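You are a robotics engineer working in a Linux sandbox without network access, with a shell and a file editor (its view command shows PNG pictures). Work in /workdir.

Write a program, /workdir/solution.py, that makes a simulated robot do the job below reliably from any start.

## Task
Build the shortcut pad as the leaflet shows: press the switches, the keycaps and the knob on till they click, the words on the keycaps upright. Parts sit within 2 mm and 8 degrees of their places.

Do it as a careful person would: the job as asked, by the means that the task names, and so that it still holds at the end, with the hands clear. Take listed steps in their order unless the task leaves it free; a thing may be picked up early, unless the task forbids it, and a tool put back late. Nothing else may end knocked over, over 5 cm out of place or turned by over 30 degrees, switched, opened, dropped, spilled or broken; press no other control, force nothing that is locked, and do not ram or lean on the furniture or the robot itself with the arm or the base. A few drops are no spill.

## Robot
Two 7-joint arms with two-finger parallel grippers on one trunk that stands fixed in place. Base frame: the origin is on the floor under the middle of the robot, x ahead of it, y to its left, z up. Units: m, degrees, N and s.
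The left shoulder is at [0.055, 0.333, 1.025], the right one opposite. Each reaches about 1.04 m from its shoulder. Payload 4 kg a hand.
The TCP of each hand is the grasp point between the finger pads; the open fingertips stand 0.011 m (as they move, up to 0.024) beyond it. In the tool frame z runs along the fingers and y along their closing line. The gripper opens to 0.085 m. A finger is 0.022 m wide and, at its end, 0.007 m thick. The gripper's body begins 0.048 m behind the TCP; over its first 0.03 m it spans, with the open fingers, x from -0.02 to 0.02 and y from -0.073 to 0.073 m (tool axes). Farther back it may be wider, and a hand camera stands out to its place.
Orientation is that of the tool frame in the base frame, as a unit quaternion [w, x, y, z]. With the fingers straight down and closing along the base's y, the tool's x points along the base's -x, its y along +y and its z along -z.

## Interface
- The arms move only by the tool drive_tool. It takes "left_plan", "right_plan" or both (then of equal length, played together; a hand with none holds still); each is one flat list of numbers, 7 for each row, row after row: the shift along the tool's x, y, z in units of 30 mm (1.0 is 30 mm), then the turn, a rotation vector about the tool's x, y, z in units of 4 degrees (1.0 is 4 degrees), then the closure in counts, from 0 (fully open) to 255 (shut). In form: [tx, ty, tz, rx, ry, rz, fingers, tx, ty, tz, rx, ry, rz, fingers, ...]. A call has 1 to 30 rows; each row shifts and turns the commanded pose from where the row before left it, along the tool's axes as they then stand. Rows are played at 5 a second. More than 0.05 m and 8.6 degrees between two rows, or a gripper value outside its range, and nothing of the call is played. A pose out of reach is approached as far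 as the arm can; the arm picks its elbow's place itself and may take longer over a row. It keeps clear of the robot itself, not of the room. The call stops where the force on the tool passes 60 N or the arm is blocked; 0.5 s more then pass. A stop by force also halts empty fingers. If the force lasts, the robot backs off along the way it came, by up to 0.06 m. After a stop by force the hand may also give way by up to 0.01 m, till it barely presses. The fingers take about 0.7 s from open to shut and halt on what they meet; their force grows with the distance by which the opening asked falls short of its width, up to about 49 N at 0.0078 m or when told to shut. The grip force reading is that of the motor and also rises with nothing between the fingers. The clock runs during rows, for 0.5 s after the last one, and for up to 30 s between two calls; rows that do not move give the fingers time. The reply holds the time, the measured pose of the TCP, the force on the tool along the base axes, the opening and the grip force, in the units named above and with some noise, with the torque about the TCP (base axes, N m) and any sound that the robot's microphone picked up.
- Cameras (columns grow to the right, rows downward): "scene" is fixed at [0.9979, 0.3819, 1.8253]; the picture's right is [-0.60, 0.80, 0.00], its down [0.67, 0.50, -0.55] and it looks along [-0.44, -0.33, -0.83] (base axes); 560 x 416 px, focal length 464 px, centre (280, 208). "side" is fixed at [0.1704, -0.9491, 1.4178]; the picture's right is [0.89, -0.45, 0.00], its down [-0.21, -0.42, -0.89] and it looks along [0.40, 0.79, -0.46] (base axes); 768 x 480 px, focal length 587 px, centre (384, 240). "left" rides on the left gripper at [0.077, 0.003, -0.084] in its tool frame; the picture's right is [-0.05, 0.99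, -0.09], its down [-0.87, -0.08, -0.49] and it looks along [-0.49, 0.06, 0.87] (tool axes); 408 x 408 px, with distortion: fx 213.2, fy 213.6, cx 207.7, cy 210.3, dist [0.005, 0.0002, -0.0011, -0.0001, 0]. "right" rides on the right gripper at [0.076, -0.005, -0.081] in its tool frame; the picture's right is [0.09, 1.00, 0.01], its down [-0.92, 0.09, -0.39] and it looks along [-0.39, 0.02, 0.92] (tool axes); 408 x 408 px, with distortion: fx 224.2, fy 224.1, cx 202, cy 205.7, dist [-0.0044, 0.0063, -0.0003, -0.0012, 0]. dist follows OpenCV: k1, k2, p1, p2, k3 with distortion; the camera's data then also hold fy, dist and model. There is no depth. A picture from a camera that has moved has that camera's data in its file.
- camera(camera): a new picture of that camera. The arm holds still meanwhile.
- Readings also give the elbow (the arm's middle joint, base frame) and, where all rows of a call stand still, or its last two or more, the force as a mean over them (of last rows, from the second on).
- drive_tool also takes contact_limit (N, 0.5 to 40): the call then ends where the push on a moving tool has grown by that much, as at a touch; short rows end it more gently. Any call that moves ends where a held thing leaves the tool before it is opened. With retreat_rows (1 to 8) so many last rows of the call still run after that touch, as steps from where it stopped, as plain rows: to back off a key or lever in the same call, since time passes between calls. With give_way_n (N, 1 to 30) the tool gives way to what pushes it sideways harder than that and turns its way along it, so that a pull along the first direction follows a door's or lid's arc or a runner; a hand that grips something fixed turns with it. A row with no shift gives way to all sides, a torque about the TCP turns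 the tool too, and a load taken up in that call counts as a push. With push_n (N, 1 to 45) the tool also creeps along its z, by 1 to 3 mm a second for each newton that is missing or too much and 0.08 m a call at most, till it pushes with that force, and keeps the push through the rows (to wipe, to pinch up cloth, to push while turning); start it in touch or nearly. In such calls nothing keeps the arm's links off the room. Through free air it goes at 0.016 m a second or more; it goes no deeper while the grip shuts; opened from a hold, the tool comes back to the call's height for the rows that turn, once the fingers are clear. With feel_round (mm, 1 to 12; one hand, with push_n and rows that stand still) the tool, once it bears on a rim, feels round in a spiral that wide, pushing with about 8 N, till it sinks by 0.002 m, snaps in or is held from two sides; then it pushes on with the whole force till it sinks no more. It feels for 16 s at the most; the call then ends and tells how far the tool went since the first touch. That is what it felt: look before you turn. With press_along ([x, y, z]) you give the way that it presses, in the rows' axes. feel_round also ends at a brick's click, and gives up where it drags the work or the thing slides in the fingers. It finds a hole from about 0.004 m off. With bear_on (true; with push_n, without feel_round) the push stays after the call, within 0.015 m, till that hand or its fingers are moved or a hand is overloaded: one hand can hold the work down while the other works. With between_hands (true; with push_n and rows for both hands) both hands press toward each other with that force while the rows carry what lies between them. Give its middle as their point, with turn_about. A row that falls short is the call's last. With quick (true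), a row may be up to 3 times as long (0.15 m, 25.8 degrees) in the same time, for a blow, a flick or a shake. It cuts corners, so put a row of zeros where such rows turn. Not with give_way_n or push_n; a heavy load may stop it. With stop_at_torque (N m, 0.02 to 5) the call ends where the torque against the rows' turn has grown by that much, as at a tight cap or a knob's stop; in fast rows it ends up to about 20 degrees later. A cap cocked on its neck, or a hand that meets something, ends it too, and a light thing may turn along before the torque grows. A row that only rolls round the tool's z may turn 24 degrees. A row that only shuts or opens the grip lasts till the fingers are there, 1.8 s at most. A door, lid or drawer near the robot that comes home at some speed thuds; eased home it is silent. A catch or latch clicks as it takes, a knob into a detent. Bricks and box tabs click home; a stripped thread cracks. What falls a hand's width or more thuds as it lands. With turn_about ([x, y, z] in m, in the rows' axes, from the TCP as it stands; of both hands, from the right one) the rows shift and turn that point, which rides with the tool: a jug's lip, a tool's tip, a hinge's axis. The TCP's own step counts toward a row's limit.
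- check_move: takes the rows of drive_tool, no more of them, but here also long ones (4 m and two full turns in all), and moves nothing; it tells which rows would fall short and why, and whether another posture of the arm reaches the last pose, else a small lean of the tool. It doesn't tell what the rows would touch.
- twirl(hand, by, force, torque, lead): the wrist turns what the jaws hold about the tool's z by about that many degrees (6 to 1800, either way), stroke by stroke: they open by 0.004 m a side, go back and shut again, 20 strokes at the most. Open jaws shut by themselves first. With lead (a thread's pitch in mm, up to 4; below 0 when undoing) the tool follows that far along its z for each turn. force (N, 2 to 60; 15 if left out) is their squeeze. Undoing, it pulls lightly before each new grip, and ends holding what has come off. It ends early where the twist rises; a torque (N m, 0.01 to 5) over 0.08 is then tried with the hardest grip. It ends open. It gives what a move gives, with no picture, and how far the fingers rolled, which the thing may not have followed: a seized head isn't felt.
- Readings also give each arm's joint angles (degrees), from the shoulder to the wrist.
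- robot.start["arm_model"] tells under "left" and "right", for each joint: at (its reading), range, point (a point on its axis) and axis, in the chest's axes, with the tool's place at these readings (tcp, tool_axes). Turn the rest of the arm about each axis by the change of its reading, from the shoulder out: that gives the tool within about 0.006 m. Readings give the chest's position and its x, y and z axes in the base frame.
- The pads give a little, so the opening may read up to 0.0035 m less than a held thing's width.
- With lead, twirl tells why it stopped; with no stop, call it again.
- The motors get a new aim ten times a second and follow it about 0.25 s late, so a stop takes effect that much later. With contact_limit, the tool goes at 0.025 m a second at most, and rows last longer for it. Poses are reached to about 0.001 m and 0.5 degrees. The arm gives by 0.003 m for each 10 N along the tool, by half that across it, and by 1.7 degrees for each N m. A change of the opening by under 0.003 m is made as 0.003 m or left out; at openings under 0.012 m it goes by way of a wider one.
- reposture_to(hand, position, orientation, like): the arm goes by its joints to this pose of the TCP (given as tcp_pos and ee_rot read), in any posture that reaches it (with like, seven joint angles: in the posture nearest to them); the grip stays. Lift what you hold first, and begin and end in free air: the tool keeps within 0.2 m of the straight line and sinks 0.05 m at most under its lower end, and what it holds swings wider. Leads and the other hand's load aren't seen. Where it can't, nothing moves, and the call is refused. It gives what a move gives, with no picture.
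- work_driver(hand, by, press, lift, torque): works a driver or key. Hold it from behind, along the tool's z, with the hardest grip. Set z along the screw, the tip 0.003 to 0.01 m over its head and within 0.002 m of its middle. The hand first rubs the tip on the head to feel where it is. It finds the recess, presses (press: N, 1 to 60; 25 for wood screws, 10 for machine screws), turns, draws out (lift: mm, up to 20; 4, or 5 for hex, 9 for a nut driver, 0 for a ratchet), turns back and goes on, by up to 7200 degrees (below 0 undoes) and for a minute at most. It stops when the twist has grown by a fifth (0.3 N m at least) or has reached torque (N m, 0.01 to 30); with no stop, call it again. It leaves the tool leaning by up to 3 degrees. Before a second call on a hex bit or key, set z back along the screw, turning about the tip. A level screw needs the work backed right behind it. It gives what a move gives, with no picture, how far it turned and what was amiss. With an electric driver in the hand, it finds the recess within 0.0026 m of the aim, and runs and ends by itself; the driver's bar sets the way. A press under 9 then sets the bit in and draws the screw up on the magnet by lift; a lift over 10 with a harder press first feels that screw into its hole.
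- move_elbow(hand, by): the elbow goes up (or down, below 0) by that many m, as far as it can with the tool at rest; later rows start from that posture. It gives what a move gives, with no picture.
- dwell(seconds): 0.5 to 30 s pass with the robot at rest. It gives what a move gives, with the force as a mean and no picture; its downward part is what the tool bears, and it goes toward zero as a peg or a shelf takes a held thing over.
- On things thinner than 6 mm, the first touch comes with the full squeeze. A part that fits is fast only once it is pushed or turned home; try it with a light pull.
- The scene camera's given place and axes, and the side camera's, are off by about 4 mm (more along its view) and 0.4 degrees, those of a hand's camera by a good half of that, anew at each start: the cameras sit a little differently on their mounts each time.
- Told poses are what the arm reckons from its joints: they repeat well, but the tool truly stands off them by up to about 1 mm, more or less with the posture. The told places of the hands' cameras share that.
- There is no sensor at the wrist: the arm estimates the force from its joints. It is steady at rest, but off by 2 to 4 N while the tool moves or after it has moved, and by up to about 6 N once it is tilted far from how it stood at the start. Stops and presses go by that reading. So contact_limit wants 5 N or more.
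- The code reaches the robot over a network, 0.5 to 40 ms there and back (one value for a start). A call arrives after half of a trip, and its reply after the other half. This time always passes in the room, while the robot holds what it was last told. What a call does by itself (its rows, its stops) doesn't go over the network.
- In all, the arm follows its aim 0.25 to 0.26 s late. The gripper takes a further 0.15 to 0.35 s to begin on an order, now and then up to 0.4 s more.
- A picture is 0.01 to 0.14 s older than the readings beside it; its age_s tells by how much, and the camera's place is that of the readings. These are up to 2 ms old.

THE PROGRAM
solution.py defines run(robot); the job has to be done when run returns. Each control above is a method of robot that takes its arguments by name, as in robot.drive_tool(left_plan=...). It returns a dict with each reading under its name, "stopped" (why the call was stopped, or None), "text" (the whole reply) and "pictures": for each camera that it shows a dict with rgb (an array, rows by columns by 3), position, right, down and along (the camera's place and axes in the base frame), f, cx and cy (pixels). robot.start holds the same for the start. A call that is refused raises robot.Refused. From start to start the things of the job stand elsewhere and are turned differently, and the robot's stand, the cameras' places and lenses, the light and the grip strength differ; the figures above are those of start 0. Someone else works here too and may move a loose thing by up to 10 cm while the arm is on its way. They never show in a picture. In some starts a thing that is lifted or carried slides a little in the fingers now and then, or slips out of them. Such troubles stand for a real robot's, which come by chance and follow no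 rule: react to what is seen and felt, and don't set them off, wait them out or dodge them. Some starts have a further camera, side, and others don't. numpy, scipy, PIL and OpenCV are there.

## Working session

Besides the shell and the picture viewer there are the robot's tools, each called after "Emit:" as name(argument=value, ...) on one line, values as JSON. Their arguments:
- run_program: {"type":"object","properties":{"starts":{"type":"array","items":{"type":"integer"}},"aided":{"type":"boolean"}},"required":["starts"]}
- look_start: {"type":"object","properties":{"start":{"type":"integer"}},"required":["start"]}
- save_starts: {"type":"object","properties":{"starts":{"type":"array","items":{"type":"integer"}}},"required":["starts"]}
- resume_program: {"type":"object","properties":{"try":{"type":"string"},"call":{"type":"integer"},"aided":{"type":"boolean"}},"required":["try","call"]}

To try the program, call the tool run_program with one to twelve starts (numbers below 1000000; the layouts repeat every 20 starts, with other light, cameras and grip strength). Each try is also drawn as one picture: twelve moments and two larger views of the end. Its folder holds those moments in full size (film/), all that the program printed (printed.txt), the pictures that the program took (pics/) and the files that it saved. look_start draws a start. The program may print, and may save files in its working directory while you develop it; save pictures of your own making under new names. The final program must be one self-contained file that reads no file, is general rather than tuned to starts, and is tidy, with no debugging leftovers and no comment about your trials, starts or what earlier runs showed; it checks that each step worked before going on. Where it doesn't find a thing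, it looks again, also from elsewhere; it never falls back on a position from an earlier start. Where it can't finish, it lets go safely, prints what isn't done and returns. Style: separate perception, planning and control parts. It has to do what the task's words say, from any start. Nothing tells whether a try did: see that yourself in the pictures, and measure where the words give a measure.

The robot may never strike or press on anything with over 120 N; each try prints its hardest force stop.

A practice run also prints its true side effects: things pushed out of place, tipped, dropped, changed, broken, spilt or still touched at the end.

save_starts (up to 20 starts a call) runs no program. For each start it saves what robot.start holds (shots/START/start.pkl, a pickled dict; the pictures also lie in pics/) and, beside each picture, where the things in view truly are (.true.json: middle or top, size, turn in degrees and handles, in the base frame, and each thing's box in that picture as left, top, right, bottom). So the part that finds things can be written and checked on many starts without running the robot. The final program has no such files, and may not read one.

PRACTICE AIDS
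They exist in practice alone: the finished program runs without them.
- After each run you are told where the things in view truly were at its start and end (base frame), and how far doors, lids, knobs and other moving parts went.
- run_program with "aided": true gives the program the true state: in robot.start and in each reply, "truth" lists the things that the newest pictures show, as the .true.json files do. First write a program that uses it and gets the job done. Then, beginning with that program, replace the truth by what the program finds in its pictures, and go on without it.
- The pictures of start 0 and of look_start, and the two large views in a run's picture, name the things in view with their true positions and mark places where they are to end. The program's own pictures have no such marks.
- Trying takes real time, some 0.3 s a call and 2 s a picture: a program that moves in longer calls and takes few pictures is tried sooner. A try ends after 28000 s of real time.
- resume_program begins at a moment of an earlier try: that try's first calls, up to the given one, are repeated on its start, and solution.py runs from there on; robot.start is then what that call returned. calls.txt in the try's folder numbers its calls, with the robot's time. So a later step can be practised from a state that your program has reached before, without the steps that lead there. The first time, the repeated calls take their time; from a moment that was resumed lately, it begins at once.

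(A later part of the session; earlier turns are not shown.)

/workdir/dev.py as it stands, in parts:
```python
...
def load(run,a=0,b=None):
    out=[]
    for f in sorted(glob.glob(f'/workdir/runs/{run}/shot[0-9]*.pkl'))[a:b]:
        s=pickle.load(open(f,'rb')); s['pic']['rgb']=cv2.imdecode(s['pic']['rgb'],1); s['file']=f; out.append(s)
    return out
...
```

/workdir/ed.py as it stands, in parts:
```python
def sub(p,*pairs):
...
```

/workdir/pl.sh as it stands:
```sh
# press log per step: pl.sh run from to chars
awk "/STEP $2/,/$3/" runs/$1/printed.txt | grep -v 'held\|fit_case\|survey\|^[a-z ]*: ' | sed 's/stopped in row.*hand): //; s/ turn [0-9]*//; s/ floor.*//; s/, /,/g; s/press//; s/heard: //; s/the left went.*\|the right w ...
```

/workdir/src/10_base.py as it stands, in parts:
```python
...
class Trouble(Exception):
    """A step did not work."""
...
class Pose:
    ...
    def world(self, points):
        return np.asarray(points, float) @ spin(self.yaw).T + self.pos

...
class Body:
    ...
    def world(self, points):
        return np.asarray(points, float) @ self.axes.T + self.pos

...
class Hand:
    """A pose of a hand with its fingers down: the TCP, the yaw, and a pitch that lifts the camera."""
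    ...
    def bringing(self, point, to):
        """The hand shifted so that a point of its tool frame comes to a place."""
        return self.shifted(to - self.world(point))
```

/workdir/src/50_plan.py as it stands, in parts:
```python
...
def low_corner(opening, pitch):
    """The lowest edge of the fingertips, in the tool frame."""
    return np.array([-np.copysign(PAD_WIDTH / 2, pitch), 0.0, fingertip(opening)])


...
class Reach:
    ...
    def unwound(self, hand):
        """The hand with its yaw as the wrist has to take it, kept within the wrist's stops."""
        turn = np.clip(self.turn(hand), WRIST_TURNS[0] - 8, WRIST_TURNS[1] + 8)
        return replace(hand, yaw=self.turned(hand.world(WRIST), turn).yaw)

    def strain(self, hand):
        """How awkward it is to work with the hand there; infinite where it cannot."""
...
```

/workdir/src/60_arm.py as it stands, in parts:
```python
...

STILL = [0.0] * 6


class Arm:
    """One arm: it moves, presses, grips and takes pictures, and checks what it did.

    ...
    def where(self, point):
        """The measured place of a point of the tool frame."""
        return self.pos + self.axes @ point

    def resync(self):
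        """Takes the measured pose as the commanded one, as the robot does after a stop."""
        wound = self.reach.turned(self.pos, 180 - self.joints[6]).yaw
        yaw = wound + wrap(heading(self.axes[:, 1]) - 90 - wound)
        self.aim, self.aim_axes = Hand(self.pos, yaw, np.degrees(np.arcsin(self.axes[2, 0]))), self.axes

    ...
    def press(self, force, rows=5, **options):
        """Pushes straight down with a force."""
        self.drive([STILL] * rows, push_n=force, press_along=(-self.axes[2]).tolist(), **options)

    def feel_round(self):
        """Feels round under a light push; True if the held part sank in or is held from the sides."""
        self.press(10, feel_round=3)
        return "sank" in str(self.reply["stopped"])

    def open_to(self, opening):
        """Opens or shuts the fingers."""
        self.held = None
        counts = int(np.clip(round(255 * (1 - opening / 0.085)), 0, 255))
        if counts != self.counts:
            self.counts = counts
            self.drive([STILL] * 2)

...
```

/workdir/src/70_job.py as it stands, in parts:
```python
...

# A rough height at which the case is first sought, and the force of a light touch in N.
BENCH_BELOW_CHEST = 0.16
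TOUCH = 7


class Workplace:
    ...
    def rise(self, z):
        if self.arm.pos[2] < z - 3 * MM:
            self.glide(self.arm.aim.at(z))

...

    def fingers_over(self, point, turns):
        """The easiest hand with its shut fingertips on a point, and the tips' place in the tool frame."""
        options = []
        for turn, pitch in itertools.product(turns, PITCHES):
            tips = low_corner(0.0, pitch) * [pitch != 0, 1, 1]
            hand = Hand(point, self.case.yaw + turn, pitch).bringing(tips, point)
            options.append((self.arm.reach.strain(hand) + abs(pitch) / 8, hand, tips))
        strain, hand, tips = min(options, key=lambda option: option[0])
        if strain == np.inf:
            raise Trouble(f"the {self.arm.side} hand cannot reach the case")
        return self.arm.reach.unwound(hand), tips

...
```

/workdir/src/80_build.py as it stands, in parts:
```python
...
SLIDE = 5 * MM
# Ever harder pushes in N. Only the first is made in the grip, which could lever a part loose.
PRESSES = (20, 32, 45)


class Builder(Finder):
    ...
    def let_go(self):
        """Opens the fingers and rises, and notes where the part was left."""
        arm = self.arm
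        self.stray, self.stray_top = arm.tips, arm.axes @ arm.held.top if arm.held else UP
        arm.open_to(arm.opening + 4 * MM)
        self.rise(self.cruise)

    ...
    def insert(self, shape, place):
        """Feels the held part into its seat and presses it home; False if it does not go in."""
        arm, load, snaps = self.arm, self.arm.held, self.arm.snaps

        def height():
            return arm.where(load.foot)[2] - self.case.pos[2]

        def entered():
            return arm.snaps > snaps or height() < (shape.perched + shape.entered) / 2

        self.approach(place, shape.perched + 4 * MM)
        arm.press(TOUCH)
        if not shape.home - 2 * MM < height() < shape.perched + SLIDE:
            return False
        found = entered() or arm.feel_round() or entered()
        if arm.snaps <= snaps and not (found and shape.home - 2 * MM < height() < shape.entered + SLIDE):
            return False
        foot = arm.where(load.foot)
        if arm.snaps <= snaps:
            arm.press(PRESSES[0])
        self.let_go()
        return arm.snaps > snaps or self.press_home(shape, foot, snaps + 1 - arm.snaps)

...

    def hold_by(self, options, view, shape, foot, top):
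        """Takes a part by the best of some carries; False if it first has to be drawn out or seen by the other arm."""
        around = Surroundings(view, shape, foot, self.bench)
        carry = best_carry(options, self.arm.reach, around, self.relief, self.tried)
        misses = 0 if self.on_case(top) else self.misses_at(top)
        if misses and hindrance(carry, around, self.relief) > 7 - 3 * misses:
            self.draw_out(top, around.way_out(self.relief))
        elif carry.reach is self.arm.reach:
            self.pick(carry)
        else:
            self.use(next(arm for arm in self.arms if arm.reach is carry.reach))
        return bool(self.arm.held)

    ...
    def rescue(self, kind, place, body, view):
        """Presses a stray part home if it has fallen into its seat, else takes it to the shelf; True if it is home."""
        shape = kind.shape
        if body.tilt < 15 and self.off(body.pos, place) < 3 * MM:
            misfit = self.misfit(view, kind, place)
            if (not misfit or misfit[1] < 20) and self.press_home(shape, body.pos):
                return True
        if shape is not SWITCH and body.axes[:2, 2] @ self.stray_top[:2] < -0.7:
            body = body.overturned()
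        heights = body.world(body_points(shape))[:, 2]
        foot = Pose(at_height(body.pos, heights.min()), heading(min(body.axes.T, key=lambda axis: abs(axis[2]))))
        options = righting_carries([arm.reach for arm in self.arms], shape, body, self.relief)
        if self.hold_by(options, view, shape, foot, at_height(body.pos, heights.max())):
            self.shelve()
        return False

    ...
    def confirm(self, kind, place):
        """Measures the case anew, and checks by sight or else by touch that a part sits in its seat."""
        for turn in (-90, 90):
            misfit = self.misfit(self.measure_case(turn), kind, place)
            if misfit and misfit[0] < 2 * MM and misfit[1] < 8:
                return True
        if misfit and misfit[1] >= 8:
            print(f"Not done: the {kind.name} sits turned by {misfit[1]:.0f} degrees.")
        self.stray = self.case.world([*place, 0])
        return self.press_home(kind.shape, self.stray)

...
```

```bash
cd /workdir && grep -v '^$' runs/031_start23/printed.txt | cut -c1-700
```

```text
time: 507.1
left_tcp_pos: [0.6307, -0.0802, 0.9228]
left_ee_rot: [-0.001, 0.997, -0.026, 0.079]
left_ft_force: [2.0, -2.3, 7.3]
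left_mean force: [1.99, -2.24, 7.46]
left_torque: [0.06, -0.05, -0.02]
left_opening: 0.0
left_grasp_force: 13.0
left_joint angles: [40.9, 56.5, 9.6, 38.8, -2.9, 77.8, -32.7]
left_elbow: [0.3291, 0.1039, 1.2561]
right_tcp_pos: [0.3302, -0.4199, 1.2]
right_ee_rot: [0.0, 0.987, -0.162, -0.001]
right_ft_force: [-0.5, 0.4, 0.9]
right_mean force: [-0.51, 0.41, 0.85]
right_torque: [-0.08, 0.12, 0.13]
right_opening: 0.0
right_grasp_force: 18.7
right_joint angles: [-10.6, -3.3, 7.3, 81.4, 0.5, 101.9, -0.6]
right_elbow: [0.0361, -0.331, 1.445]
left joints allow a turn about the tool's z of: [220.0, -150.0]
chest position: [-0.0001, 0.0001, 1.0249]
chest axes: [[1.0, 0.0, 0.0001], [0.0, 1.0, 0.0], [-0.0001, 0.0, 1.0]]
head pan, tilt: [-7.4, 45.6]
stops so far: 1
['time: 508.2', 'left_tcp_pos: [0.6307, -0.0802, 0.9228]', 'left_ee_rot: [-0.001, 0.997, -0.026, 0.079]', 'left_ft_force: [1.9, -2.3, 7.5]', 'left_mean force: [1.98, -2.27, 7.43]', 'left_torque: [0.07, -0.05, -0.02]', 'left_opening: 0.0', 'left_grasp_force: 12.9', 'left_joint angles: [40.9, 56.5, 9.6, 38.8, -2.9, 77.8, -32.7]', 'left_elbow: [0.3291, 0.1039, 1.2561]', "left joints allow a turn about the tool's z of: [220.0, -150.0]", 'head pan, tilt: [-7.4, 45.6]', 'stops so far: 1']
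```

```bash
cd /workdir && cat > solution.py <<'E'
import numpy as np
def run(robot):
    for k in range(3):
        r=robot.drive_tool(left_plan=[0.08,0,-0.5,0,0,0,255]+[0,0,0,0,0,0,255])
        print([l for l in r['text'].splitlines() if not l.startswith(('right','chest','head','left_open','left_gr','left joints','left_tor'))])
    print('\n'*3000)
E
```

```text
(no output)
```

Emit:
resume_program(try="030_start23", call=360)

```text
start 23: the program ran to its end; ended at 510 s after 3 calls; force stops 0; side effects: none; picture: runs/032_start23/film.png
truly, at the start (base frame, m): shortcut pad case middle [0.63, -0.137, 0.875], turned -92.0 degrees; key switch middle [0.648, -0.351, 0.872], turned -150.0 degrees; key switch middle [0.639, -0.387, 0.872], turned 34.0 degrees; key switch middle [0.589, -0.43, 0.872], turned -5.0 degrees; key switch middle [0.613, -0.321, 0.872], turned 80.0 degrees; key switch middle [0.589, -0.366, 0.872], turned 48.0 degrees; key switch middle [0.543, -0.398, 0.872], turned -145.0 degrees; blue keycap middle [0.726, 0.174, 0.869], turned -29.0 degrees; green keycap middle [0.661, 0.126, 0.869], turned 46.0 degrees; yellow keycap middle [0.674, 0.081, 0.869], turned 32.0 degrees; white keycap middle [0.714, 0.122, 0.869], turned -67.0 degrees; red keycap middle [0.671, 0.183, 0.869], turned 5.0 degrees; purple keycap middle [0.724, 0.089, 0.869], turned 107.0 degrees; volume knob middle [0.671, 0.015, 0.872], turned -144.0 degrees; switch tray middle [0.612, -0.369, 0.875], turned -123.0 degrees
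truly, at the end (base frame, m): shortcut pad case middle [0.639, -0.141, 0.875], turned -93.0 degrees; key switch middle [0.657, -0.156, 0.882], turned -93.0 degrees; key switch middle [0.622, -0.117, 0.882], turned -3.0 degrees; key switch middle [0.62, -0.154, 0.882], turned -94.0 degrees; key switch middle [0.624, -0.08, 0.882], turned 87.0 degrees; key switch middle [0.661, -0.082, 0.882], turned 87.0 degrees; blue keycap middle [0.661, -0.082, 0.892], turned -92.0 degrees; green keycap middle [0.659, -0.119, 0.892], turned -93.0 degrees; yellow keycap middle [0.657, -0.156, 0.892], turned -94.0 degrees; white keycap middle [0.624, -0.08, 0.892], turned -93.0 degrees; red keycap middle [0.671, 0.183, 0.869], turned 5.0 degrees; purple keycap middle [0.724, 0.089, 0.869], turned 107.0 degrees; volume knob middle [0.671, 0.015, 0.872], turned -144.0 degrees; keycap tray middle [0.694, 0.085, 0.875], turned -97.0 degrees; sleeved wire on its holder middle [0.813, -0.011, 0.869], turned -107.0 degrees; switch tray middle [0.612, -0.369, 0.875], turned -123.0 degrees
```

```bash
cd /workdir && grep -v '^$' runs/032_start23/printed.txt | cut -c1-500
```

```text
['time: 508.0', 'left_tcp_pos: [0.629, -0.0781, 0.9292]', 'left_ee_rot: [-0.006, 0.997, -0.025, 0.073]', 'left_ft_force: [-1.7, -0.2, 0.2]', 'left_joint angles: [40.8, 56.6, 9.7, 37.3, -2.8, 79.9, -32.6]', 'left_elbow: [0.33, 0.1039, 1.2549]', 'stops so far: 1']
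['time: 508.9', 'left_tcp_pos: [0.6297, -0.0783, 0.9443]', 'left_ee_rot: [-0.006, 0.997, -0.025, 0.073]', 'left_ft_force: [-0.6, -1.3, 0.0]', 'left_joint angles: [40.6, 56.6, 9.7, 34.5, -2.8, 82.6, -32.5]', 'left_elbow: [0.331, 0.1051, 1.2551]', 'stops so far: 1']
['time: 509.8', 'left_tcp_pos: [0.6293, -0.0787, 0.9596]', 'left_ee_rot: [-0.006, 0.997, -0.025, 0.073]', 'left_ft_force: [-0.7, -0.6, -0.1]', 'left_joint angles: [40.4, 56.7, 9.7, 31.6, -2.8, 85.5, -32.5]', 'left_elbow: [0.3321, 0.1059, 1.2551]', 'stops so far: 1']
```

```bash
cd /workdir && cat > solution.py <<'E'
import numpy as np
from scipy.spatial.transform import Rotation
def P(r): print([l.replace('left_','')[:260] for l in r['text'].splitlines() if not l.startswith(('right','chest','head','left_open','left_gr','left joints','left_elb','left_joint','stops','left_mean'))])
def run(robot):
    r=robot.start; P(r)
    w,x,y,z=r['left_ee_rot']; A=Rotation.from_quat([x,y,z,w]).as_matrix()
    P(robot.drive_tool(left_plan=[0,0,0,0,0,0,255]*5,push_n=45,press_along=(-A[2]).tolist()))
    P(robot.drive_tool(left_plan=[0,0,0,0,0,0,255]*2))
    for k in range(4):
        P(robot.drive_tool(left_plan=[0.08,0,-0.5,0,0,0,255]+[0,0,0,0,0,0,255]))
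    print('\n'*3000)
E
```

```text
(no output)
```

Emit:
resume_program(try="030_start23", call=355)

```text
start 23: the program ran to its end; ended at 508 s after 6 calls; force stops 0; side effects: none; picture: runs/033_start23/film.png
truly, at the start (base frame, m): shortcut pad case middle [0.63, -0.137, 0.875], turned -92.0 degrees; key switch middle [0.648, -0.351, 0.872], turned -150.0 degrees; key switch middle [0.639, -0.387, 0.872], turned 34.0 degrees; key switch middle [0.589, -0.43, 0.872], turned -5.0 degrees; key switch middle [0.613, -0.321, 0.872], turned 80.0 degrees; key switch middle [0.589, -0.366, 0.872], turned 48.0 degrees; key switch middle [0.543, -0.398, 0.872], turned -145.0 degrees; blue keycap middle [0.726, 0.174, 0.869], turned -29.0 degrees; green keycap middle [0.661, 0.126, 0.869], turned 46.0 degrees; yellow keycap middle [0.674, 0.081, 0.869], turned 32.0 degrees; white keycap middle [0.714, 0.122, 0.869], turned -67.0 degrees; red keycap middle [0.671, 0.183, 0.869], turned 5.0 degrees; purple keycap middle [0.724, 0.089, 0.869], turned 107.0 degrees; volume knob middle [0.671, 0.015, 0.872], turned -144.0 degrees; switch tray middle [0.612, -0.369, 0.875], turned -123.0 degrees
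truly, at the end (base frame, m): shortcut pad case middle [0.639, -0.141, 0.875], turned -93.0 degrees; key switch middle [0.657, -0.156, 0.882], turned -94.0 degrees; key switch middle [0.622, -0.117, 0.882], turned -3.0 degrees; key switch middle [0.62, -0.154, 0.882], turned -94.0 degrees; key switch middle [0.625, -0.08, 0.882], turned 86.0 degrees; key switch middle [0.662, -0.082, 0.882], turned 87.0 degrees; key switch middle [0.659, -0.119, 0.882], turned -94.0 degrees; blue keycap middle [0.662, -0.082, 0.892], turned -92.0 degrees; green keycap middle [0.659, -0.119, 0.892], turned -93.0 degrees; yellow keycap middle [0.657, -0.156, 0.892], turned -94.0 degrees; white keycap middle [0.625, -0.08, 0.892], turned -93.0 degrees; red keycap middle [0.671, 0.183, 0.869], turned 5.0 degrees; purple keycap middle [0.724, 0.089, 0.869], turned 107.0 degrees; volume knob middle [0.671, 0.015, 0.872], turned -144.0 degrees; keycap tray middle [0.694, 0.085, 0.875], turned -97.0 degrees; sleeved wire on its holder middle [0.813, -0.011, 0.869], turned -107.0 degrees
```

```bash
cd /workdir && grep -v '^$' runs/033_start23/printed.txt | cut -c1-700
```

```text
['time: 501.9', 'tcp_pos: [0.6291, -0.0788, 0.9233]', 'ee_rot: [0.008, 0.997, -0.028, 0.077]', 'ft_force: [-6.4, 4.6, 31.3]', 'torque: [0.12, 0.3, 0.07]']
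['time: 503.4', 'tcp_pos: [0.6308, -0.0799, 0.9226]', 'ee_rot: [0.012, 0.996, -0.028, 0.082]', 'ft_force: [-8.1, 5.8, 44.1]', 'torque: [0.05, 0.31, 0.01]', 'heard: snap']
['time: 504.4', 'tcp_pos: [0.6308, -0.0799, 0.9226]', 'ee_rot: [0.012, 0.996, -0.028, 0.082]', 'ft_force: [-8.0, 5.6, 44.1]', 'torque: [0.06, 0.33, 0.01]']
['time: 505.2', 'tcp_pos: [0.6309, -0.08, 0.9227]', 'ee_rot: [0.009, 0.996, -0.028, 0.079]', 'ft_force: [-2.6, 1.6, 27.3]', 'torque: [-0.07, 0.07, 0.03]']
['time: 506.1', 'tcp_pos: [0.631, -0.0801, 0.923]', 'ee_rot: [0.006, 0.997, -0.027, 0.076]', 'ft_force: [0.9, -2.4, 11.1]', 'torque: [0.04, -0.1, 0.07]']
['time: 507.1', 'tcp_pos: [0.6297, -0.0779, 0.929]', 'ee_rot: [0.002, 0.997, -0.027, 0.071]', 'ft_force: [0.2, -0.1, 1.1]', 'torque: [0.1, -0.09, 0.04]']
['time: 508.1', 'tcp_pos: [0.6296, -0.0781, 0.9444]', 'ee_rot: [0.002, 0.997, -0.027, 0.071]', 'ft_force: [-1.7, -0.3, 1.5]', 'torque: [0.06, -0.36, -0.04]']
```

```bash
cd /workdir && cat > solution.py <<'E'
import numpy as np
from scipy.spatial.transform import Rotation
def P(r): print([l.replace('left_','')[:260] for l in r['text'].splitlines() if not l.startswith(('right','chest','head','left_gr','left joints','left_elb','left_joint','stops','left_mean','left_tor','left_ee'))])
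def run(robot):
    r=robot.start; P(r)
    P(robot.drive_tool(left_plan=[0,0,0,0,0,0,183]*2))
    for k in range(3):
        P(robot.drive_tool(left_plan=[0.07,0,-0.5,0,0,0,183]+[0,0,0,0,0,0,183]))
    print('\n'*3000)
E
```

```text
(no output)
```

Emit:
resume_program(try="030_start23", call=345)

```text
start 23: the program ran to its end; ended at 492 s after 4 calls; force stops 0; side effects: none; picture: runs/034_start23/film.png
truly, at the start (base frame, m): shortcut pad case middle [0.63, -0.137, 0.875], turned -92.0 degrees; key switch middle [0.648, -0.351, 0.872], turned -150.0 degrees; key switch middle [0.639, -0.387, 0.872], turned 34.0 degrees; key switch middle [0.589, -0.43, 0.872], turned -5.0 degrees; key switch middle [0.613, -0.321, 0.872], turned 80.0 degrees; key switch middle [0.589, -0.366, 0.872], turned 48.0 degrees; key switch middle [0.543, -0.398, 0.872], turned -145.0 degrees; blue keycap middle [0.726, 0.174, 0.869], turned -29.0 degrees; green keycap middle [0.661, 0.126, 0.869], turned 46.0 degrees; yellow keycap middle [0.674, 0.081, 0.869], turned 32.0 degrees; white keycap middle [0.714, 0.122, 0.869], turned -67.0 degrees; red keycap middle [0.671, 0.183, 0.869], turned 5.0 degrees; purple keycap middle [0.724, 0.089, 0.869], turned 107.0 degrees; volume knob middle [0.671, 0.015, 0.872], turned -144.0 degrees; switch tray middle [0.612, -0.369, 0.875], turned -123.0 degrees
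truly, at the end (base frame, m): shortcut pad case middle [0.638, -0.139, 0.875], turned -93.0 degrees; key switch middle [0.655, -0.154, 0.882], turned -93.0 degrees; key switch middle [0.62, -0.116, 0.882], turned -3.0 degrees; key switch middle [0.618, -0.152, 0.882], turned -94.0 degrees; key switch middle [0.622, -0.079, 0.882], turned 87.0 degrees; key switch middle [0.659, -0.081, 0.882], turned 87.0 degrees; key switch middle [0.657, -0.118, 0.882], turned -93.0 degrees; blue keycap middle [0.659, -0.081, 0.892], turned -92.0 degrees; green keycap middle [0.657, -0.118, 0.892], turned -93.0 degrees; yellow keycap middle [0.655, -0.154, 0.892], turned -94.0 degrees; white keycap middle [0.623, -0.079, 0.894], turned -93.0 degrees; red keycap middle [0.671, 0.183, 0.869], turned 5.0 degrees; purple keycap middle [0.724, 0.089, 0.869], turned 107.0 degrees; volume knob middle [0.671, 0.015, 0.872], turned -144.0 degrees; keycap tray middle [0.694, 0.085, 0.875], turned -97.0 degrees; sleeved wire on its holder middle [0.813, -0.011, 0.869], turned -107.0 degrees
```

```bash
cd /workdir && grep -v '^$' runs/034_start23/printed.txt | cut -c1-700
```

```text
['time: 487.0', 'tcp_pos: [0.6226, -0.0761, 0.9144]', 'ft_force: [-3.1, 1.3, 19.0]', 'opening: 0.02']
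['time: 488.7', 'tcp_pos: [0.6237, -0.0762, 0.915]', 'ft_force: [-0.5, 0.1, 0.3]', 'opening: 0.0243']
['time: 489.6', 'tcp_pos: [0.6217, -0.0753, 0.9146]', 'ft_force: [0.0, 0.1, 0.0]', 'opening: 0.0243']
['time: 490.7', 'tcp_pos: [0.6219, -0.0751, 0.9297]', 'ft_force: [1.2, -0.2, -0.8]', 'opening: 0.0243']
['time: 491.6', 'tcp_pos: [0.6219, -0.0751, 0.9444]', 'ft_force: [1.2, 0.0, 0.5]', 'opening: 0.0243']
```

```bash
cd /workdir && cat src/75_find.py; cat ed.py; cat build.py
```

```text
# ---------------------------------------------------------------------- control: looking for parts

# Where the camera looks for parts: ahead of and beside the case's first place, and turned outward.
NEAR_STATIONS = [(0.05, 0.08, 0), (0.10, 0.15, 0), (-0.05, 0.16, 0), (0.03, 0.13, 35), (0.12, 0.11, 45)]
FAR_STATIONS = [(0.13, 0.26, 15), (0.04, 0.26, 0), (-0.07, 0.26, 0)]
# Where it looks at a part that has got loose: toward the fingers from over it, and sideways.
RING = [(0, 0), (-0.06, 0), (-0.02, 0.075), (0.025, 0), (-0.02, -0.075)]
# The scores from which a tumbled part counts as found: at first, and once all else has failed.
SURE, LIKELY = 0.73, 0.66


class Finder(Workplace):
    """Takes the cameras about to find the parts.

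    Leads are where a part was last seen, doubts where one showed from afar but not from close by,
    and blanks where the fingers have shut on nothing."""

    def __init__(self, robot):
        super().__init__(robot)
        self.overviews, self.places = [], {}
        self.leads, self.doubts, self.blanks = [], [], []

    def facing(self, pos):
        """A frame at pos whose yaw keeps the fingers toward the robot and the middle of the bench."""
        return Pose(pos, heading(self.middle - [0.25, 0, 0] - pos))

    def sightings(self, view, kind, centre, span, step):
        """The loose parts of a kind that a view shows, on the case or beside it."""
        found = []
        for floor, on_case in ((self.bench + TRAY_FLOOR, False), (self.case.pos[2], True)):
            if on_case and flat(centre - self.case.pos) > span / 2 + CASE_SIZE[0] / 2:
                continue
            spotted = spot_parts(view, kind, at_height(centre, floor + kind.shape.face), span, step)
            found += [each for each in spotted if self.on_case(each[1].pos) == on_case]
        return [(score, face) for score, face in found if not self.at_filled_seat(face.pos)]

    def at_filled_seat(self, pos):
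        return any(self.off(pos, place) < 10 * MM for _, place in STEPS[:self.steps_done])

    def list_places(self, kind):
        if kind not in self.places:
            self.places[kind] = agreed_places([self.sightings(view, kind, view.pos, 0.55, MM)
                                               for view in self.overviews])[:7]
        return self.places[kind]

    def survey(self, arm, kind, widely):
        """Takes new overviews of an arm's side of the bench, and learns where the leaflet stands."""
        self.use(arm)
        self.rise(self.cruise)
        arm.open_to(0.0)
        side = arm.reach.sense
        stations = NEAR_STATIONS + FAR_STATIONS * bool(widely or arm.reach.wall)
        self.places = {}
        self.overviews = [self.look_at(self.middle + [ahead, side * beside, 0], 0.17, 180 - side * turn)
                          for ahead, beside, turn in stations]
        if arm.reach.wall is None and kind.shape is SWITCH and self.list_places(kind):
            outermost = max(self.places[kind], key=lambda pos: side * pos[1])
            wall = find_wall(self.overviews, arm.wood, Pose(at_height(outermost, self.bench), 90 * side))
            for each in self.arms:
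                each.reach.wall = wall

    def floor_at(self, view, shape, pos):
        """The height of what a part lies on: the plate, the bare bench or a tray."""
        if self.on_case(pos):
            return self.case.pos[2]
        bare = surrounding_tints(view, shape, at_height(pos, self.bench))[0] > self.arm.wood - 0.18
        return self.bench + (0.0 if bare else TRAY_FLOOR)

    def inspect(self, kind, pos):
        """The pose of the foot of a part near pos, with the view from above it; None if there is none."""
        shape = kind.shape
        for _ in range(3):
            view = self.look_at(pos, 0.06, self.facing(pos).yaw)
            for _, face in sorted(self.sightings(view, kind, pos, 0.15, 0.5 * MM),
                                  key=lambda each: flat(each[1].pos - pos) / 0.1 - each[0]):
                floor = self.floor_at(view, shape, face.pos)
                ray = face.pos - view.pos
                face.pos = view.pos + ray * (floor + shape.face - view.pos[2]) / ray[2]
                face = identify(view, kind, face)
                if face:
                    break
            else:
                return None
            if flat(face.pos - pos) < 12 * MM:
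                return face.moved(z=-shape.face), view
            pos = face.pos
        return None

    def find_part(self, kind, thorough):
        """Looks where the part was last, then where the overviews show it, then along the bench."""
        arms = self.arms if kind.shape is SWITCH else self.arms[::-1]
        rounds = [(None, False)] + [(arm, widely) for widely in (False, True) for arm in arms]
        for arm, widely in rounds if thorough else rounds[:2]:
            if arm:
                self.survey(arm, kind, widely)
            while self.leads or self.list_places(kind):
                pos = (self.leads or self.places[kind]).pop(0)
                found = self.inspect(kind, pos)
                if found:
                    self.leads = [found[0].moved(z=kind.shape.face).pos]
                    return found
                if not self.on_case(pos) and all(flat(pos - other) > 12 * MM for other in self.doubts):
                    self.doubts.append(pos)
        raise Missing(f"the {kind.name} is not to be found")

    def examine(self, kind, pos, span):
        """The scored poses of unlisted parts that lie anyhow round pos, and the view from above."""
        def known(score, body):
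            if score < 0.8 and any(flat(body.pos - blank) < 12 * MM for blank in self.blanks):
                return True
            return kind.shape is SWITCH and (self.at_filled_seat(body.pos) or any(
                flat(body.pos - other) < 6 * MM for other in self.places.get(kind, [])))

        frame = self.facing(pos)
        views = [self.look_at(frame.world([*offset, 0]), 0.06, frame.yaw) for offset in RING]
        return [fit for fit in find_bodies(views, kind, pos, span, self.relief) if not known(*fit)], views[0]

    def clear_doubts(self, kind):
        """The place of a tumbled part at one of the doubts; None if there is none."""
        while self.doubts:
            fits, _ = self.examine(kind, self.doubts.pop(), 0.07)
            if fits and fits[0][0] > SURE:
                return fits[0][1].pos
        return None

    def find_stray(self, kind, pos, least):
        """Seeks a part round the place where it got loose; gives its pose and the view from above, or None."""
        refuted = []
        for centre in [pos] + [pos + 0.09 * spin(yaw)[:, 0] for yaw in (90, 270, 0, 180)]:
            hints, wide_view = self.examine(kind, centre, 0.2)
            for score, hint in hints:
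                fits, view = [(score, hint)], wide_view
                if score < least - 0.07 or any(flat(hint.pos - other) < 15 * MM for other in refuted):
                    continue
                if flat(hint.pos - centre) > 0.02:
                    fits, view = self.examine(kind, hint.pos, 0.04)
                if fits and fits[0][0] > least:
                    return fits[0][1], view
                refuted.append(hint.pos)
        return None

    def stands_free(self, shape, body):
        """Whether a part stands upright on the shelf, a tray or the bench."""
        if self.on_case(body.pos):
            return body.tilt < 20 and self.off(body.pos, SHELF) < 15 * MM
        return body.tilt < 15 and body.pos[2] - shape.face / 2 < self.bench + TRAY_FLOOR + 3.5 * MM

    def misfit(self, view, kind, place):
        """How far a part that a view shows in its seat is shifted and turned; None if it shows none."""
        seat = self.case.moved(*place, kind.shape.home + kind.shape.face)
        face = identify(view, kind, seat)
        return face and (flat(face.pos - seat.pos), 0.0 if kind.shape is KNOB else abs(wrap(face.yaw - seat.yaw)))
def sub(p,*pairs):
    import glob
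    p=p if '.' in p else glob.glob('/workdir/src/%s*'%p)[0]
    s=open(p).read()
    for a,b in pairs:
        if isinstance(a,tuple): i=s.index(a[0]); a=s[i:s.index(a[1],i)] if a[1] else s[i:]
        assert s.count(a)==1,(p,a,s.count(a)); s=s.replace(a,b)
    open(p,'w').write(s)
import sys,glob
parts=sorted(glob.glob('src/*.py'))
s='\n\n'.join(open(p).read() for p in parts+sys.argv[1:])
open('solution.py','w').write(s.rstrip('\n')+'\n')
```

```bash
cd /workdir && cat > /tmp/p.py <<'E'
import sys; sys.path.insert(0,'/workdir')
from ed import sub
sub('60',('''    def feel_round(self):''','''    def press_till(self, done, forces):
        """Pushes ever harder till done() holds, then eases off."""
        for force in forces:
            if not done():
                self.press(force)
        self.press(TOUCH)

    def feel_round(self):'''),
('''STILL = [0.0] * 6
''','''STILL = [0.0] * 6
# The force of a light touch, and those of ever harder pushes, in N.
TOUCH = 7
PRESSES = (20, 32, 45)
'''),
('''"""Takes the measured pose as the commanded one, as the robot does after a stop."""''','''"""Plans on from the measured pose, after a stop or a push."""'''))
sub('70',('''# A rough height at which the case is first sought, and the force of a light touch in N.
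BENCH_BELOW_CHEST = 0.16
TOUCH = 7
''','''# A rough height at which the case is first sought.
BENCH_BELOW_CHEST = 0.16
'''),
(('    def fingers_over','        self.rise(self.cruise)\n        self.arm.open_to(0.0)'),'''    def fingers_over(self, point, arms, turns=QUARTERS):
        """The easiest way to set shut fingertips on a point: the arm, its hand, and the tips in the tool frame."""
        options = []
        for arm, turn, pitch in itertools.product(arms, turns, PITCHES):
            tips = low_corner(0.0, pitch) * [pitch != 0, 1, 1]
            hand = Hand(point, self.case.yaw + turn, pitch).bringing(tips, point)
            cost = arm.reach.strain(hand) + abs(pitch) / 4 + ARM_CHANGE * (arm is not self.arm)
            options.append((cost, arm, hand, tips))
        cost, arm, hand, tips = min(options, key=lambda option: option[0])
        if cost == np.inf:
            raise Trouble(f"the fingertips cannot reach {np.round(point, 3)}")
        return arm, arm.reach.unwound(hand), tips

    def touch(self, point, turns=QUARTERS):
        """Sets the shut fingertips down on a point; gives their place in the tool frame."""
        _, hand, tips = self.fingers_over(point, [self.arm], turns)
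'''))
sub('80',('''# Ever harder pushes in N. Only the first is made in the grip, which could lever a part loose.
PRESSES = (20, 32, 45)
''',''),
(('        foot = arm.where(load.foot)\n','    def hold_by'),'''        # A hard push in the grip could lever a part loose, so it is left to upright fingertips where they reach.
        upright = self.fingers_over(self.top_at(shape, place), self.arms)[1].pitch == 0
        arm.press_till(lambda: arm.snaps > snaps or height() < shape.home - 2 * MM, PRESSES[:1] if upright else PRESSES)
        self.let_go()
        return arm.snaps > snaps or self.press_home(shape, place, snaps + 1 - arm.snaps)

    def top_at(self, shape, place):
        """The top of a part that has entered its seat."""
        return self.case.world([*place, shape.entered + shape.height])

    def press_home(self, shape, place, clicks=1):
        """Presses a part that has entered its seat with the fingertips; False if it does not get home."""
        arm = self.fingers_over(self.top_at(shape, place), self.arms)[0]
        self.use(arm)
        due = arm.snaps + clicks
        tips = self.touch(self.top_at(shape, place))

        def height():
            return arm.where(tips)[2] - self.case.pos[2] - shape.height

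        if height() < (shape.perched + shape.entered) / 2:
            arm.press_till(lambda: arm.snaps >= due or height() < shape.home - 2 * MM, PRESSES)
        return arm.snaps >= due or -1.5 * MM < height() - shape.home < 0.4 * MM

'''),
('self.press_home(shape, body.pos)','self.press_home(shape, place)'),
('self.press_home(kind.shape, self.stray)','self.press_home(kind.shape, place)'))
E
python3 /tmp/p.py && python3 build.py dbg.py && awk 'length>120{print FILENAME": "FNR}' src/*.py
```

```text
(no output)
```

```bash
cd /workdir && grep -n 'press_till\|top_at\|fingers_over' solution.py && python3 -c "import ast;ast.parse(open('solution.py').read())" && ls runs | tail -3
```

```text
1231:    def press_till(self, done, forces):
1412:    def fingers_over(self, point, arms, turns=QUARTERS):
1427:        _, hand, tips = self.fingers_over(point, [self.arm], turns)
1722:        upright = self.fingers_over(self.top_at(shape, place), self.arms)[1].pitch == 0
1723:        arm.press_till(lambda: arm.snaps > snaps or height() < shape.home - 2 * MM, PRESSES[:1] if upright else PRESSES)
1727:    def top_at(self, shape, place):
1733:        arm = self.fingers_over(self.top_at(shape, place), self.arms)[0]
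1736:        tips = self.touch(self.top_at(shape, place))
1742:            arm.press_till(lambda: arm.snaps >= due or height() < shape.home - 2 * MM, PRESSES)
032_start23
033_start23
034_start23
```

Emit:
run_program(starts=[23,12111,8107,6105], aided=true)

```text
start 23: the program ran to its end; ended at 712 s after 504 calls; force stops 0; side effects: none; picture: runs/035_start23/film.png
truly, at the start (base frame, m): shortcut pad case middle [0.63, -0.137, 0.875], turned -92.0 degrees; key switch middle [0.648, -0.351, 0.872], turned -150.0 degrees; key switch middle [0.639, -0.387, 0.872], turned 34.0 degrees; key switch middle [0.589, -0.43, 0.872], turned -5.0 degrees; key switch middle [0.613, -0.321, 0.872], turned 80.0 degrees; key switch middle [0.589, -0.366, 0.872], turned 48.0 degrees; key switch middle [0.543, -0.398, 0.872], turned -145.0 degrees; blue keycap middle [0.726, 0.174, 0.869], turned -29.0 degrees; green keycap middle [0.661, 0.126, 0.869], turned 46.0 degrees; yellow keycap middle [0.674, 0.081, 0.869], turned 32.0 degrees; white keycap middle [0.714, 0.122, 0.869], turned -67.0 degrees; red keycap middle [0.671, 0.183, 0.869], turned 5.0 degrees; purple keycap middle [0.724, 0.089, 0.869], turned 107.0 degrees; volume knob middle [0.671, 0.015, 0.872], turned -144.0 degrees; switch tray middle [0.612, -0.369, 0.875], turned -123.0 degrees
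truly, at the end (base frame, m): shortcut pad case middle [0.648, -0.13, 0.875], turned -93.0 degrees; key switch middle [0.632, -0.069, 0.882], turned 177.0 degrees; key switch middle [0.665, -0.145, 0.882], turned -3.0 degrees; key switch middle [0.628, -0.143, 0.882], turned -92.0 degrees; key switch middle [0.63, -0.106, 0.882], turned 87.0 degrees; key switch middle [0.669, -0.071, 0.882], turned 87.0 degrees; key switch middle [0.667, -0.108, 0.882], turned -92.0 degrees; blue keycap middle [0.669, -0.071, 0.892], turned -92.0 degrees; green keycap middle [0.667, -0.108, 0.892], turned -93.0 degrees; yellow keycap middle [0.665, -0.145, 0.892], turned -93.0 degrees; white keycap middle [0.632, -0.069, 0.892], turned -92.0 degrees; red keycap middle [0.63, -0.106, 0.892], turned -93.0 degrees; purple keycap middle [0.628, -0.143, 0.892], turned -92.0 degrees; volume knob middle [0.645, -0.19, 0.89], turned -174.0 degrees; switch tray middle [0.612, -0.369, 0.875], turned -123.0 degrees; shortcut pad leaflet middle [0.552, -0.712, 0.983], turned -98.0 degrees

start 12111: the program ran to its end; ended at 803 s after 538 calls; force stops 0; side effects: none; picture: runs/035_start12111/film.png
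truly, at the start (base frame, m): shortcut pad case middle [0.667, -0.127, 0.881], turned -112.0 degrees; key switch middle [0.619, -0.3, 0.878], turned 119.0 degrees; key switch middle [0.629, -0.337, 0.878], turned -145.0 degrees; key switch middle [0.606, -0.375, 0.878], turned -115.0 degrees; key switch middle [0.581, -0.291, 0.878], turned 74.0 degrees; key switch middle [0.571, -0.34, 0.878], turned -4.0 degrees; key switch middle [0.57, -0.371, 0.878], turned -103.0 degrees; blue keycap middle [0.632, 0.158, 0.874], turned 116.0 degrees; green keycap middle [0.629, 0.237, 0.874], turned 144.0 degrees; yellow keycap middle [0.579, 0.246, 0.874], turned -167.0 degrees; white keycap middle [0.664, 0.119, 0.874], turned 149.0 degrees; red keycap middle [0.598, 0.097, 0.874], turned -41.0 degrees; purple keycap middle [0.58, 0.17, 0.874], turned -97.0 degrees; volume knob middle [0.641, 0.082, 0.877], turned 72.0 degrees; keycap tray middle [0.626, 0.139, 0.879], turned -78.0 degrees; sleeved wire on its holder middle [0.819, -0.001, 0.875], turned -42.0 degrees
truly, at the end (base frame, m): shortcut pad case middle [0.668, -0.126, 0.881], turned -112.0 degrees; key switch middle [0.694, -0.112, 0.888], turned 158.0 degrees; key switch middle [0.68, -0.146, 0.888], turned 158.0 degrees; key switch middle [0.674, -0.064, 0.888], turned -22.0 degrees; key switch middle [0.66, -0.098, 0.888], turned 68.0 degrees; key switch middle [0.708, -0.077, 0.888], turned -112.0 degrees; key switch middle [0.646, -0.132, 0.888], turned -22.0 degrees; blue keycap middle [0.708, -0.077, 0.898], turned -112.0 degrees; green keycap middle [0.694, -0.112, 0.898], turned -112.0 degrees; yellow keycap middle [0.68, -0.146, 0.898], turned -112.0 degrees; white keycap middle [0.674,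 -0.064, 0.898], turned -112.0 degrees; red keycap middle [0.66, -0.098, 0.898], turned -112.0 degrees; purple keycap middle [0.646, -0.132, 0.898], turned -112.0 degrees; volume knob middle [0.646, -0.182, 0.896], turned 20.0 degrees; shortcut pad leaflet middle [0.554, -0.646, 0.992], turned -94.0 degrees; switch tray middle [0.6, -0.333, 0.881], turned -107.0 degrees

start 8107: the program ran to its end; ended at 666 s after 449 calls; force stops 0; side effects: none; picture: runs/035_start8107/film.png
truly, at the start (base frame, m): shortcut pad case middle [0.566, 0.09, 0.882], turned -60.0 degrees; key switch middle [0.612, -0.079, 0.879], turned 117.0 degrees; key switch middle [0.62, -0.122, 0.879], turned -86.0 degrees; key switch middle [0.62, -0.163, 0.879], turned -27.0 degrees; key switch middle [0.566, -0.074, 0.879], turned -145.0 degrees; key switch middle [0.573, -0.105, 0.879], turned 99.0 degrees; key switch middle [0.563, -0.156, 0.879], turned -12.0 degrees; blue keycap middle [0.475, 0.407, 0.876], turned 40.0 degrees; green keycap middle [0.461, 0.319, 0.876], turned 138.0 degrees; yellow keycap middle [0.471, 0.361, 0.876], turned 159.0 degrees; white keycap middle [0.495, 0.333, 0.876], turned 124.0 degrees; red keycap middle [0.4, 0.392, 0.876], turned -62.0 degrees; purple keycap middle [0.418, 0.332, 0.876], turned -17.0 degrees; volume knob middle [0.503, 0.286, 0.879], turned -117.0 degrees; keycap tray middle [0.471, 0.335, 0.882], turned -60.0 degrees; switch tray middle [0.597, -0.117, 0.882], turned -74.0 degrees
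truly, at the end (base frame, m): shortcut pad case middle [0.566, 0.09, 0.882], turned -61.0 degrees; key switch middle [0.589, 0.087, 0.889], turned 119.0 degrees; key switch middle [0.521, 0.133, 0.889], turned -61.0 degrees; key switch middle [0.539, 0.101, 0.889], turned 29.0 degrees; key switch middle [0.553, 0.151, 0.889], turned -61.0 degrees; key switch middle [0.571, 0.119, 0.889], turned 119.0 degrees; key switch middle [0.557, 0.069, 0.889], turned 29.0 degrees; blue keycap middle [0.553, 0.151, 0.9], turned -61.0 degrees; green keycap middle [0.571, 0.119, 0.9], turned -61.0 degrees; yellow keycap middle [0.589, 0.087, 0.9], turned -61.0 degrees; white keycap middle [0.521, 0.133, 0.9], turned -61.0 degrees; red keycap middle [0.539, 0.101, 0.9], turned -61.0 degrees; purple keycap middle [0.557, 0.069, 0.9], turned -61.0 degrees; volume knob middle [0.596, 0.038, 0.897], turned -177.0 degrees; keycap tray middle [0.471, 0.335, 0.882], turned -60.0 degrees; shortcut pad leaflet middle [0.685, -0.431, 1.002], turned -73.0 degrees
truly, parts that move: hot air gun trigger slides from 0 (shut) to 9 (open) mm: -0 at the start, -0 to -0 on the way, -0 at the end

start 6105: the program ran to its end; ended at 734 s after 495 calls; force stops 0; side effects: none; picture: runs/035_start6105/film.png
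truly, at the start (base frame, m): shortcut pad case middle [0.68, 0.149, 0.873], turned -81.0 degrees; key switch middle [0.714, -0.014, 0.87], turned -130.0 degrees; key switch middle [0.686, -0.065, 0.87], turned 179.0 degrees; key switch middle [0.693, -0.115, 0.87], turned 57.0 degrees; key switch middle [0.658, -0.041, 0.87], turned 84.0 degrees; key switch middle [0.656, -0.098, 0.87], turned 109.0 degrees; key switch middle [0.657, -0.146, 0.87], turned -75.0 degrees; blue keycap middle [0.576, 0.461, 0.866], turned 131.0 degrees; green keycap middle [0.598, 0.428, 0.866], turned -100.0 degrees; yellow keycap middle [0.656, 0.382, 0.866], turned -31.0 degrees; white keycap middle [0.679, 0.416, 0.866], turned 94.0 degrees; red keycap middle [0.608, 0.333, 0.866], turned -17.0 degrees; purple keycap middle [0.665, 0.467, 0.866], turned -60.0 degrees; volume knob middle [0.631, 0.294, 0.869], turned -102.0 degrees; shortcut pad leaflet middle [0.719, -0.407, 0.996], turned -86.0 degrees; keycap tray middle [0.641, 0.386, 0.871], turned -80.0 degrees
truly, at the end (base frame, m): shortcut pad case middle [0.681, 0.15, 0.873], turned -82.0 degrees; key switch middle [0.691, 0.212, 0.88], turned -82.0 degrees; key switch middle [0.696, 0.175, 0.88], turned -173.0 degrees; key switch middle [0.659, 0.17, 0.88], turned 98.0 degrees; key switch middle [0.701, 0.138, 0.88], turned 98.0 degrees; key switch middle [0.654, 0.207, 0.88], turned -173.0 degrees; key switch middle [0.664, 0.133, 0.88], turned 8.0 degrees; blue keycap middle [0.691, 0.212, 0.89], turned -82.0 degrees; green keycap middle [0.696, 0.175, 0.89], turned -83.0 degrees; yellow keycap middle [0.701, 0.138, 0.89], turned -82.0 degrees; white keycap middle [0.654, 0.207, 0.89], turned -82.0 degrees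; red keycap middle [0.659, 0.17, 0.89], turned -82.0 degrees; purple keycap middle [0.664, 0.133, 0.89], turned -82.0 degrees; volume knob middle [0.689, 0.09, 0.888], turned -66.0 degrees
truly, parts that move: hot air gun trigger slides from 0 (shut) to 9 (open) mm: -0 at the start, -0 to -0 on the way, -0 at the end
```

```bash
cd /workdir && python3 lg.py '035*' 0; sh pl.sh 035_start12111 blue END 520; echo; sh pl.sh 035_start23 blue END 520; echo; grep -c 'pop\|blocked\|TROUBLE\|ALERT' runs/035*/printed.txt;  grep -h 'pop\|blocked\|TROUBLE\|ALERT' runs/035*/printed.txt | cut -c1-160
```

```text
== 5_start12111 R8 R Rf R-8 R R-8R42>R L16 L16 L23L23 L16L16 R8 R16 R8 END pics 85 real 1104
== /035_start23 R Rf R R R R L8 R16 R16 L8L8 L8L8 R16 R8 END pics 72 real 913
== 35_start6105 L16L16 L16 L8 L16f L16f R-23R-23f L-23 L L L L L L8f END pics 72 real 985
== 35_start8107 R8 R8 R8f Rf R-8f Rf L L L L L L-8 L END pics 66 real 876

 blue #43 t321; 7 [100.4,-7.4,4.9]; L 16 seat; 7 [0.0,0.8,9.6]; 20 [0.0,0.9,9.5]; 32 [0.0,0.8,9.4]; 45 [-0.3,0.4,8.2] snap the arm was blocked; 7 [-0.3,0.4,8.2];
 green #60 t419; L 16 seat; 7 [-0.2,0.7,10.2]; 20 [-0.1,0.6,10.0]; 7 [0.0,0.6,10.1]; 7 [-1.1,0.1,19.6]; 20 [-1.1,0.2,19.3]; 32 [-1.1,0.0,19.1]; 45 [-1.2,-0.0,18.0] snap; 7 [-1.2,0.0,18.4];
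 yellow #64 t486; L 23 seat; L 23 seat; 7 [-0.5,0.9,10.3]; 20 [-0.3,0.9,10.1]; 7 [-0.4,0.9,10.2]; 7 [0.2,0.9,19.8]; 20 [0.1,0.9,19.5]; 32 [0.0,1.0,19.3]; 45 [-0.2,0.5,18.1] snap; 7 [-0.2,0.5,18.5];
 white #70 t572; L 16 seat; L 16 seat; 7 [-0.1,1.0,9.7]; 20 [0.0,1.0,9.6]; 7 [-0.0,0.9,9.7]; 7 [-0.2,-0.6,19.7]; 20 [-0.6,-0.5,19.4]; 32 [-0.8,-0.3,19.0]; 45 [-0.8,-0.0,17.9] snap; 7 [-0.8,-0.0,18.3];
 red #76 t660; R 8 seat; 7 [0.1,-0.3,9.4]; 20 [0.2,-0.1,9.4]; 7 [0.1,-0.1,9.4]; 7 [-0.5,0.2,19.7]; 20 [-0.7,0.2,19.4]; 32 [-0.8,0.3,19.2]; 45 [-1.1,0.3,17.9] snap; 7 [-1.0,0.3,18.3];
 purple #79 t707; R 16 seat; 7 [-0.1,0.3,9.4]; 20 [-0.3,0.2,9.3]; 7 [-0.3,0.2,9.4]; 7 [-1.0,0.5,19.6]; 20 [-1.2,0.5,19.3]; 32 [-1.6,0.3,18.9]; 45 [-1.9,0.6,18.1] snap; 7 [-1.8,0.5,18.5];
 knob #82 t754; R 8 seat; 7 [-0.9,0.1,4.6]; 20 [-1.1,0.4,4.1]; 7 [-1.1,0.4,4.3]; 7 [-0.5,0.2,20.1]; 20 [-0.8,0.2,18.8] snap; 7 [-0.7,0.2,18.9];All the parts are ed on.;END pics 85 real 1104 ;


 blue #30 t241; 7 [99.8,-9.7,4.3]; L 8 seat; 7 [0.3,0.3,9.0]; 20 [0.6,1.0,8.8]; 7 [0.7,0.9,8.9]; 7 [-0.9,-0.2,19.7]; 20 [-1.0,0.2,19.4]; 32 [-1.5,1.1,19.0]; 45 [-2.3,2.6,18.2] snap; 7 [-1.9,2.5,18.6];
 green #48 t357; R 16 seat; 7 [-0.1,0.1,8.7]; 20 [-0.4,0.8,8.5]; 7 [-0.4,0.5,8.7]; 7 [-0.7,0.8,19.7]; 20 [-0.8,1.2,19.4]; 32 [-0.8,1.4,18.2] snap; 7 [-0.6,1.4,18.5];
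 yellow #51 t406; R 16 seat; 7 [-0.0,0.6,9.0]; 20 [-0.0,0.6,8.9]; 7 [-0.1,0.5,9.0]; 7 [-0.2,0.1,19.6]; 20 [-0.3,0.3,19.3]; 32 [-0.8,1.4,19.3]; 45 [-1.0,3.1,18.2] snap; 7 [-1.0,3.2,18.6];
 white #54 t454; L 8 seat; L 8 seat; 7 [0.3,0.6,8.9]; 20 [0.5,1.3,8.7]; 7 [0.4,1.2,8.8]; 7 [0.1,0.2,19.9]; 20 [-0.3,1.4,19.5]; 32 [-0.5,1.4,19.2]; 45 [-1.3,2.8,18.2] snap; 7 [-1.2,2.8,18.6];
 red #60 t533; L 8 seat; L 8 seat; 7 [0.5,-0.2,8.9]; 20 [1.1,0.8,8.8]; 7 [0.9,0.5,8.8]; 7 [-0.3,0.5,19.7]; 20 [-0.7,0.8,19.4]; 32 [-1.0,0.9,19.0]; 45 [-1.7,2.8,18.0] snap; 7 [-1.4,2.8,18.4];
 purple #66 t612; R 16 seat; 7 [-0.5,0.2,8.9]; 20 [-0.7,0.4,8.7]; 7 [-0.6,0.5,8.8]; 7 [-0.3,0.0,19.6]; 20 [-0.4,0.2,19.3]; 32 [-0.8,1.3,19.1]; 45 [-1.6,3.6,18.3] snap; 7 [-1.3,3.0,18.7];
 knob #69 t665; R 8 seat; 7 [0.1,0.5,3.7]; 20 [-0.5,2.1,1.0]; 7 [-0.2,2.0,1.1]; 7 [-0.5,0.3,20.3]; 20 [-0.6,0.3,20.1]; 32 [-0.9,1.3,18.9] snap; 7 [-0.9,1.3,19.1];All the parts are ed on.;END pics 72 real 913 ;

runs/035_start12111/printed.txt:2
runs/035_start23/printed.txt:0
runs/035_start6105/printed.txt:2
runs/035_start8107/printed.txt:0
  TROUBLE #27 t240 the part slipped in the fingers
     press 45  [-0.3, 0.4, 8.2] heard: snap stopped in row 5 (left hand): the arm was blocked
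   ALERT misfit #31 None
   ALERT misfit #64 None
```

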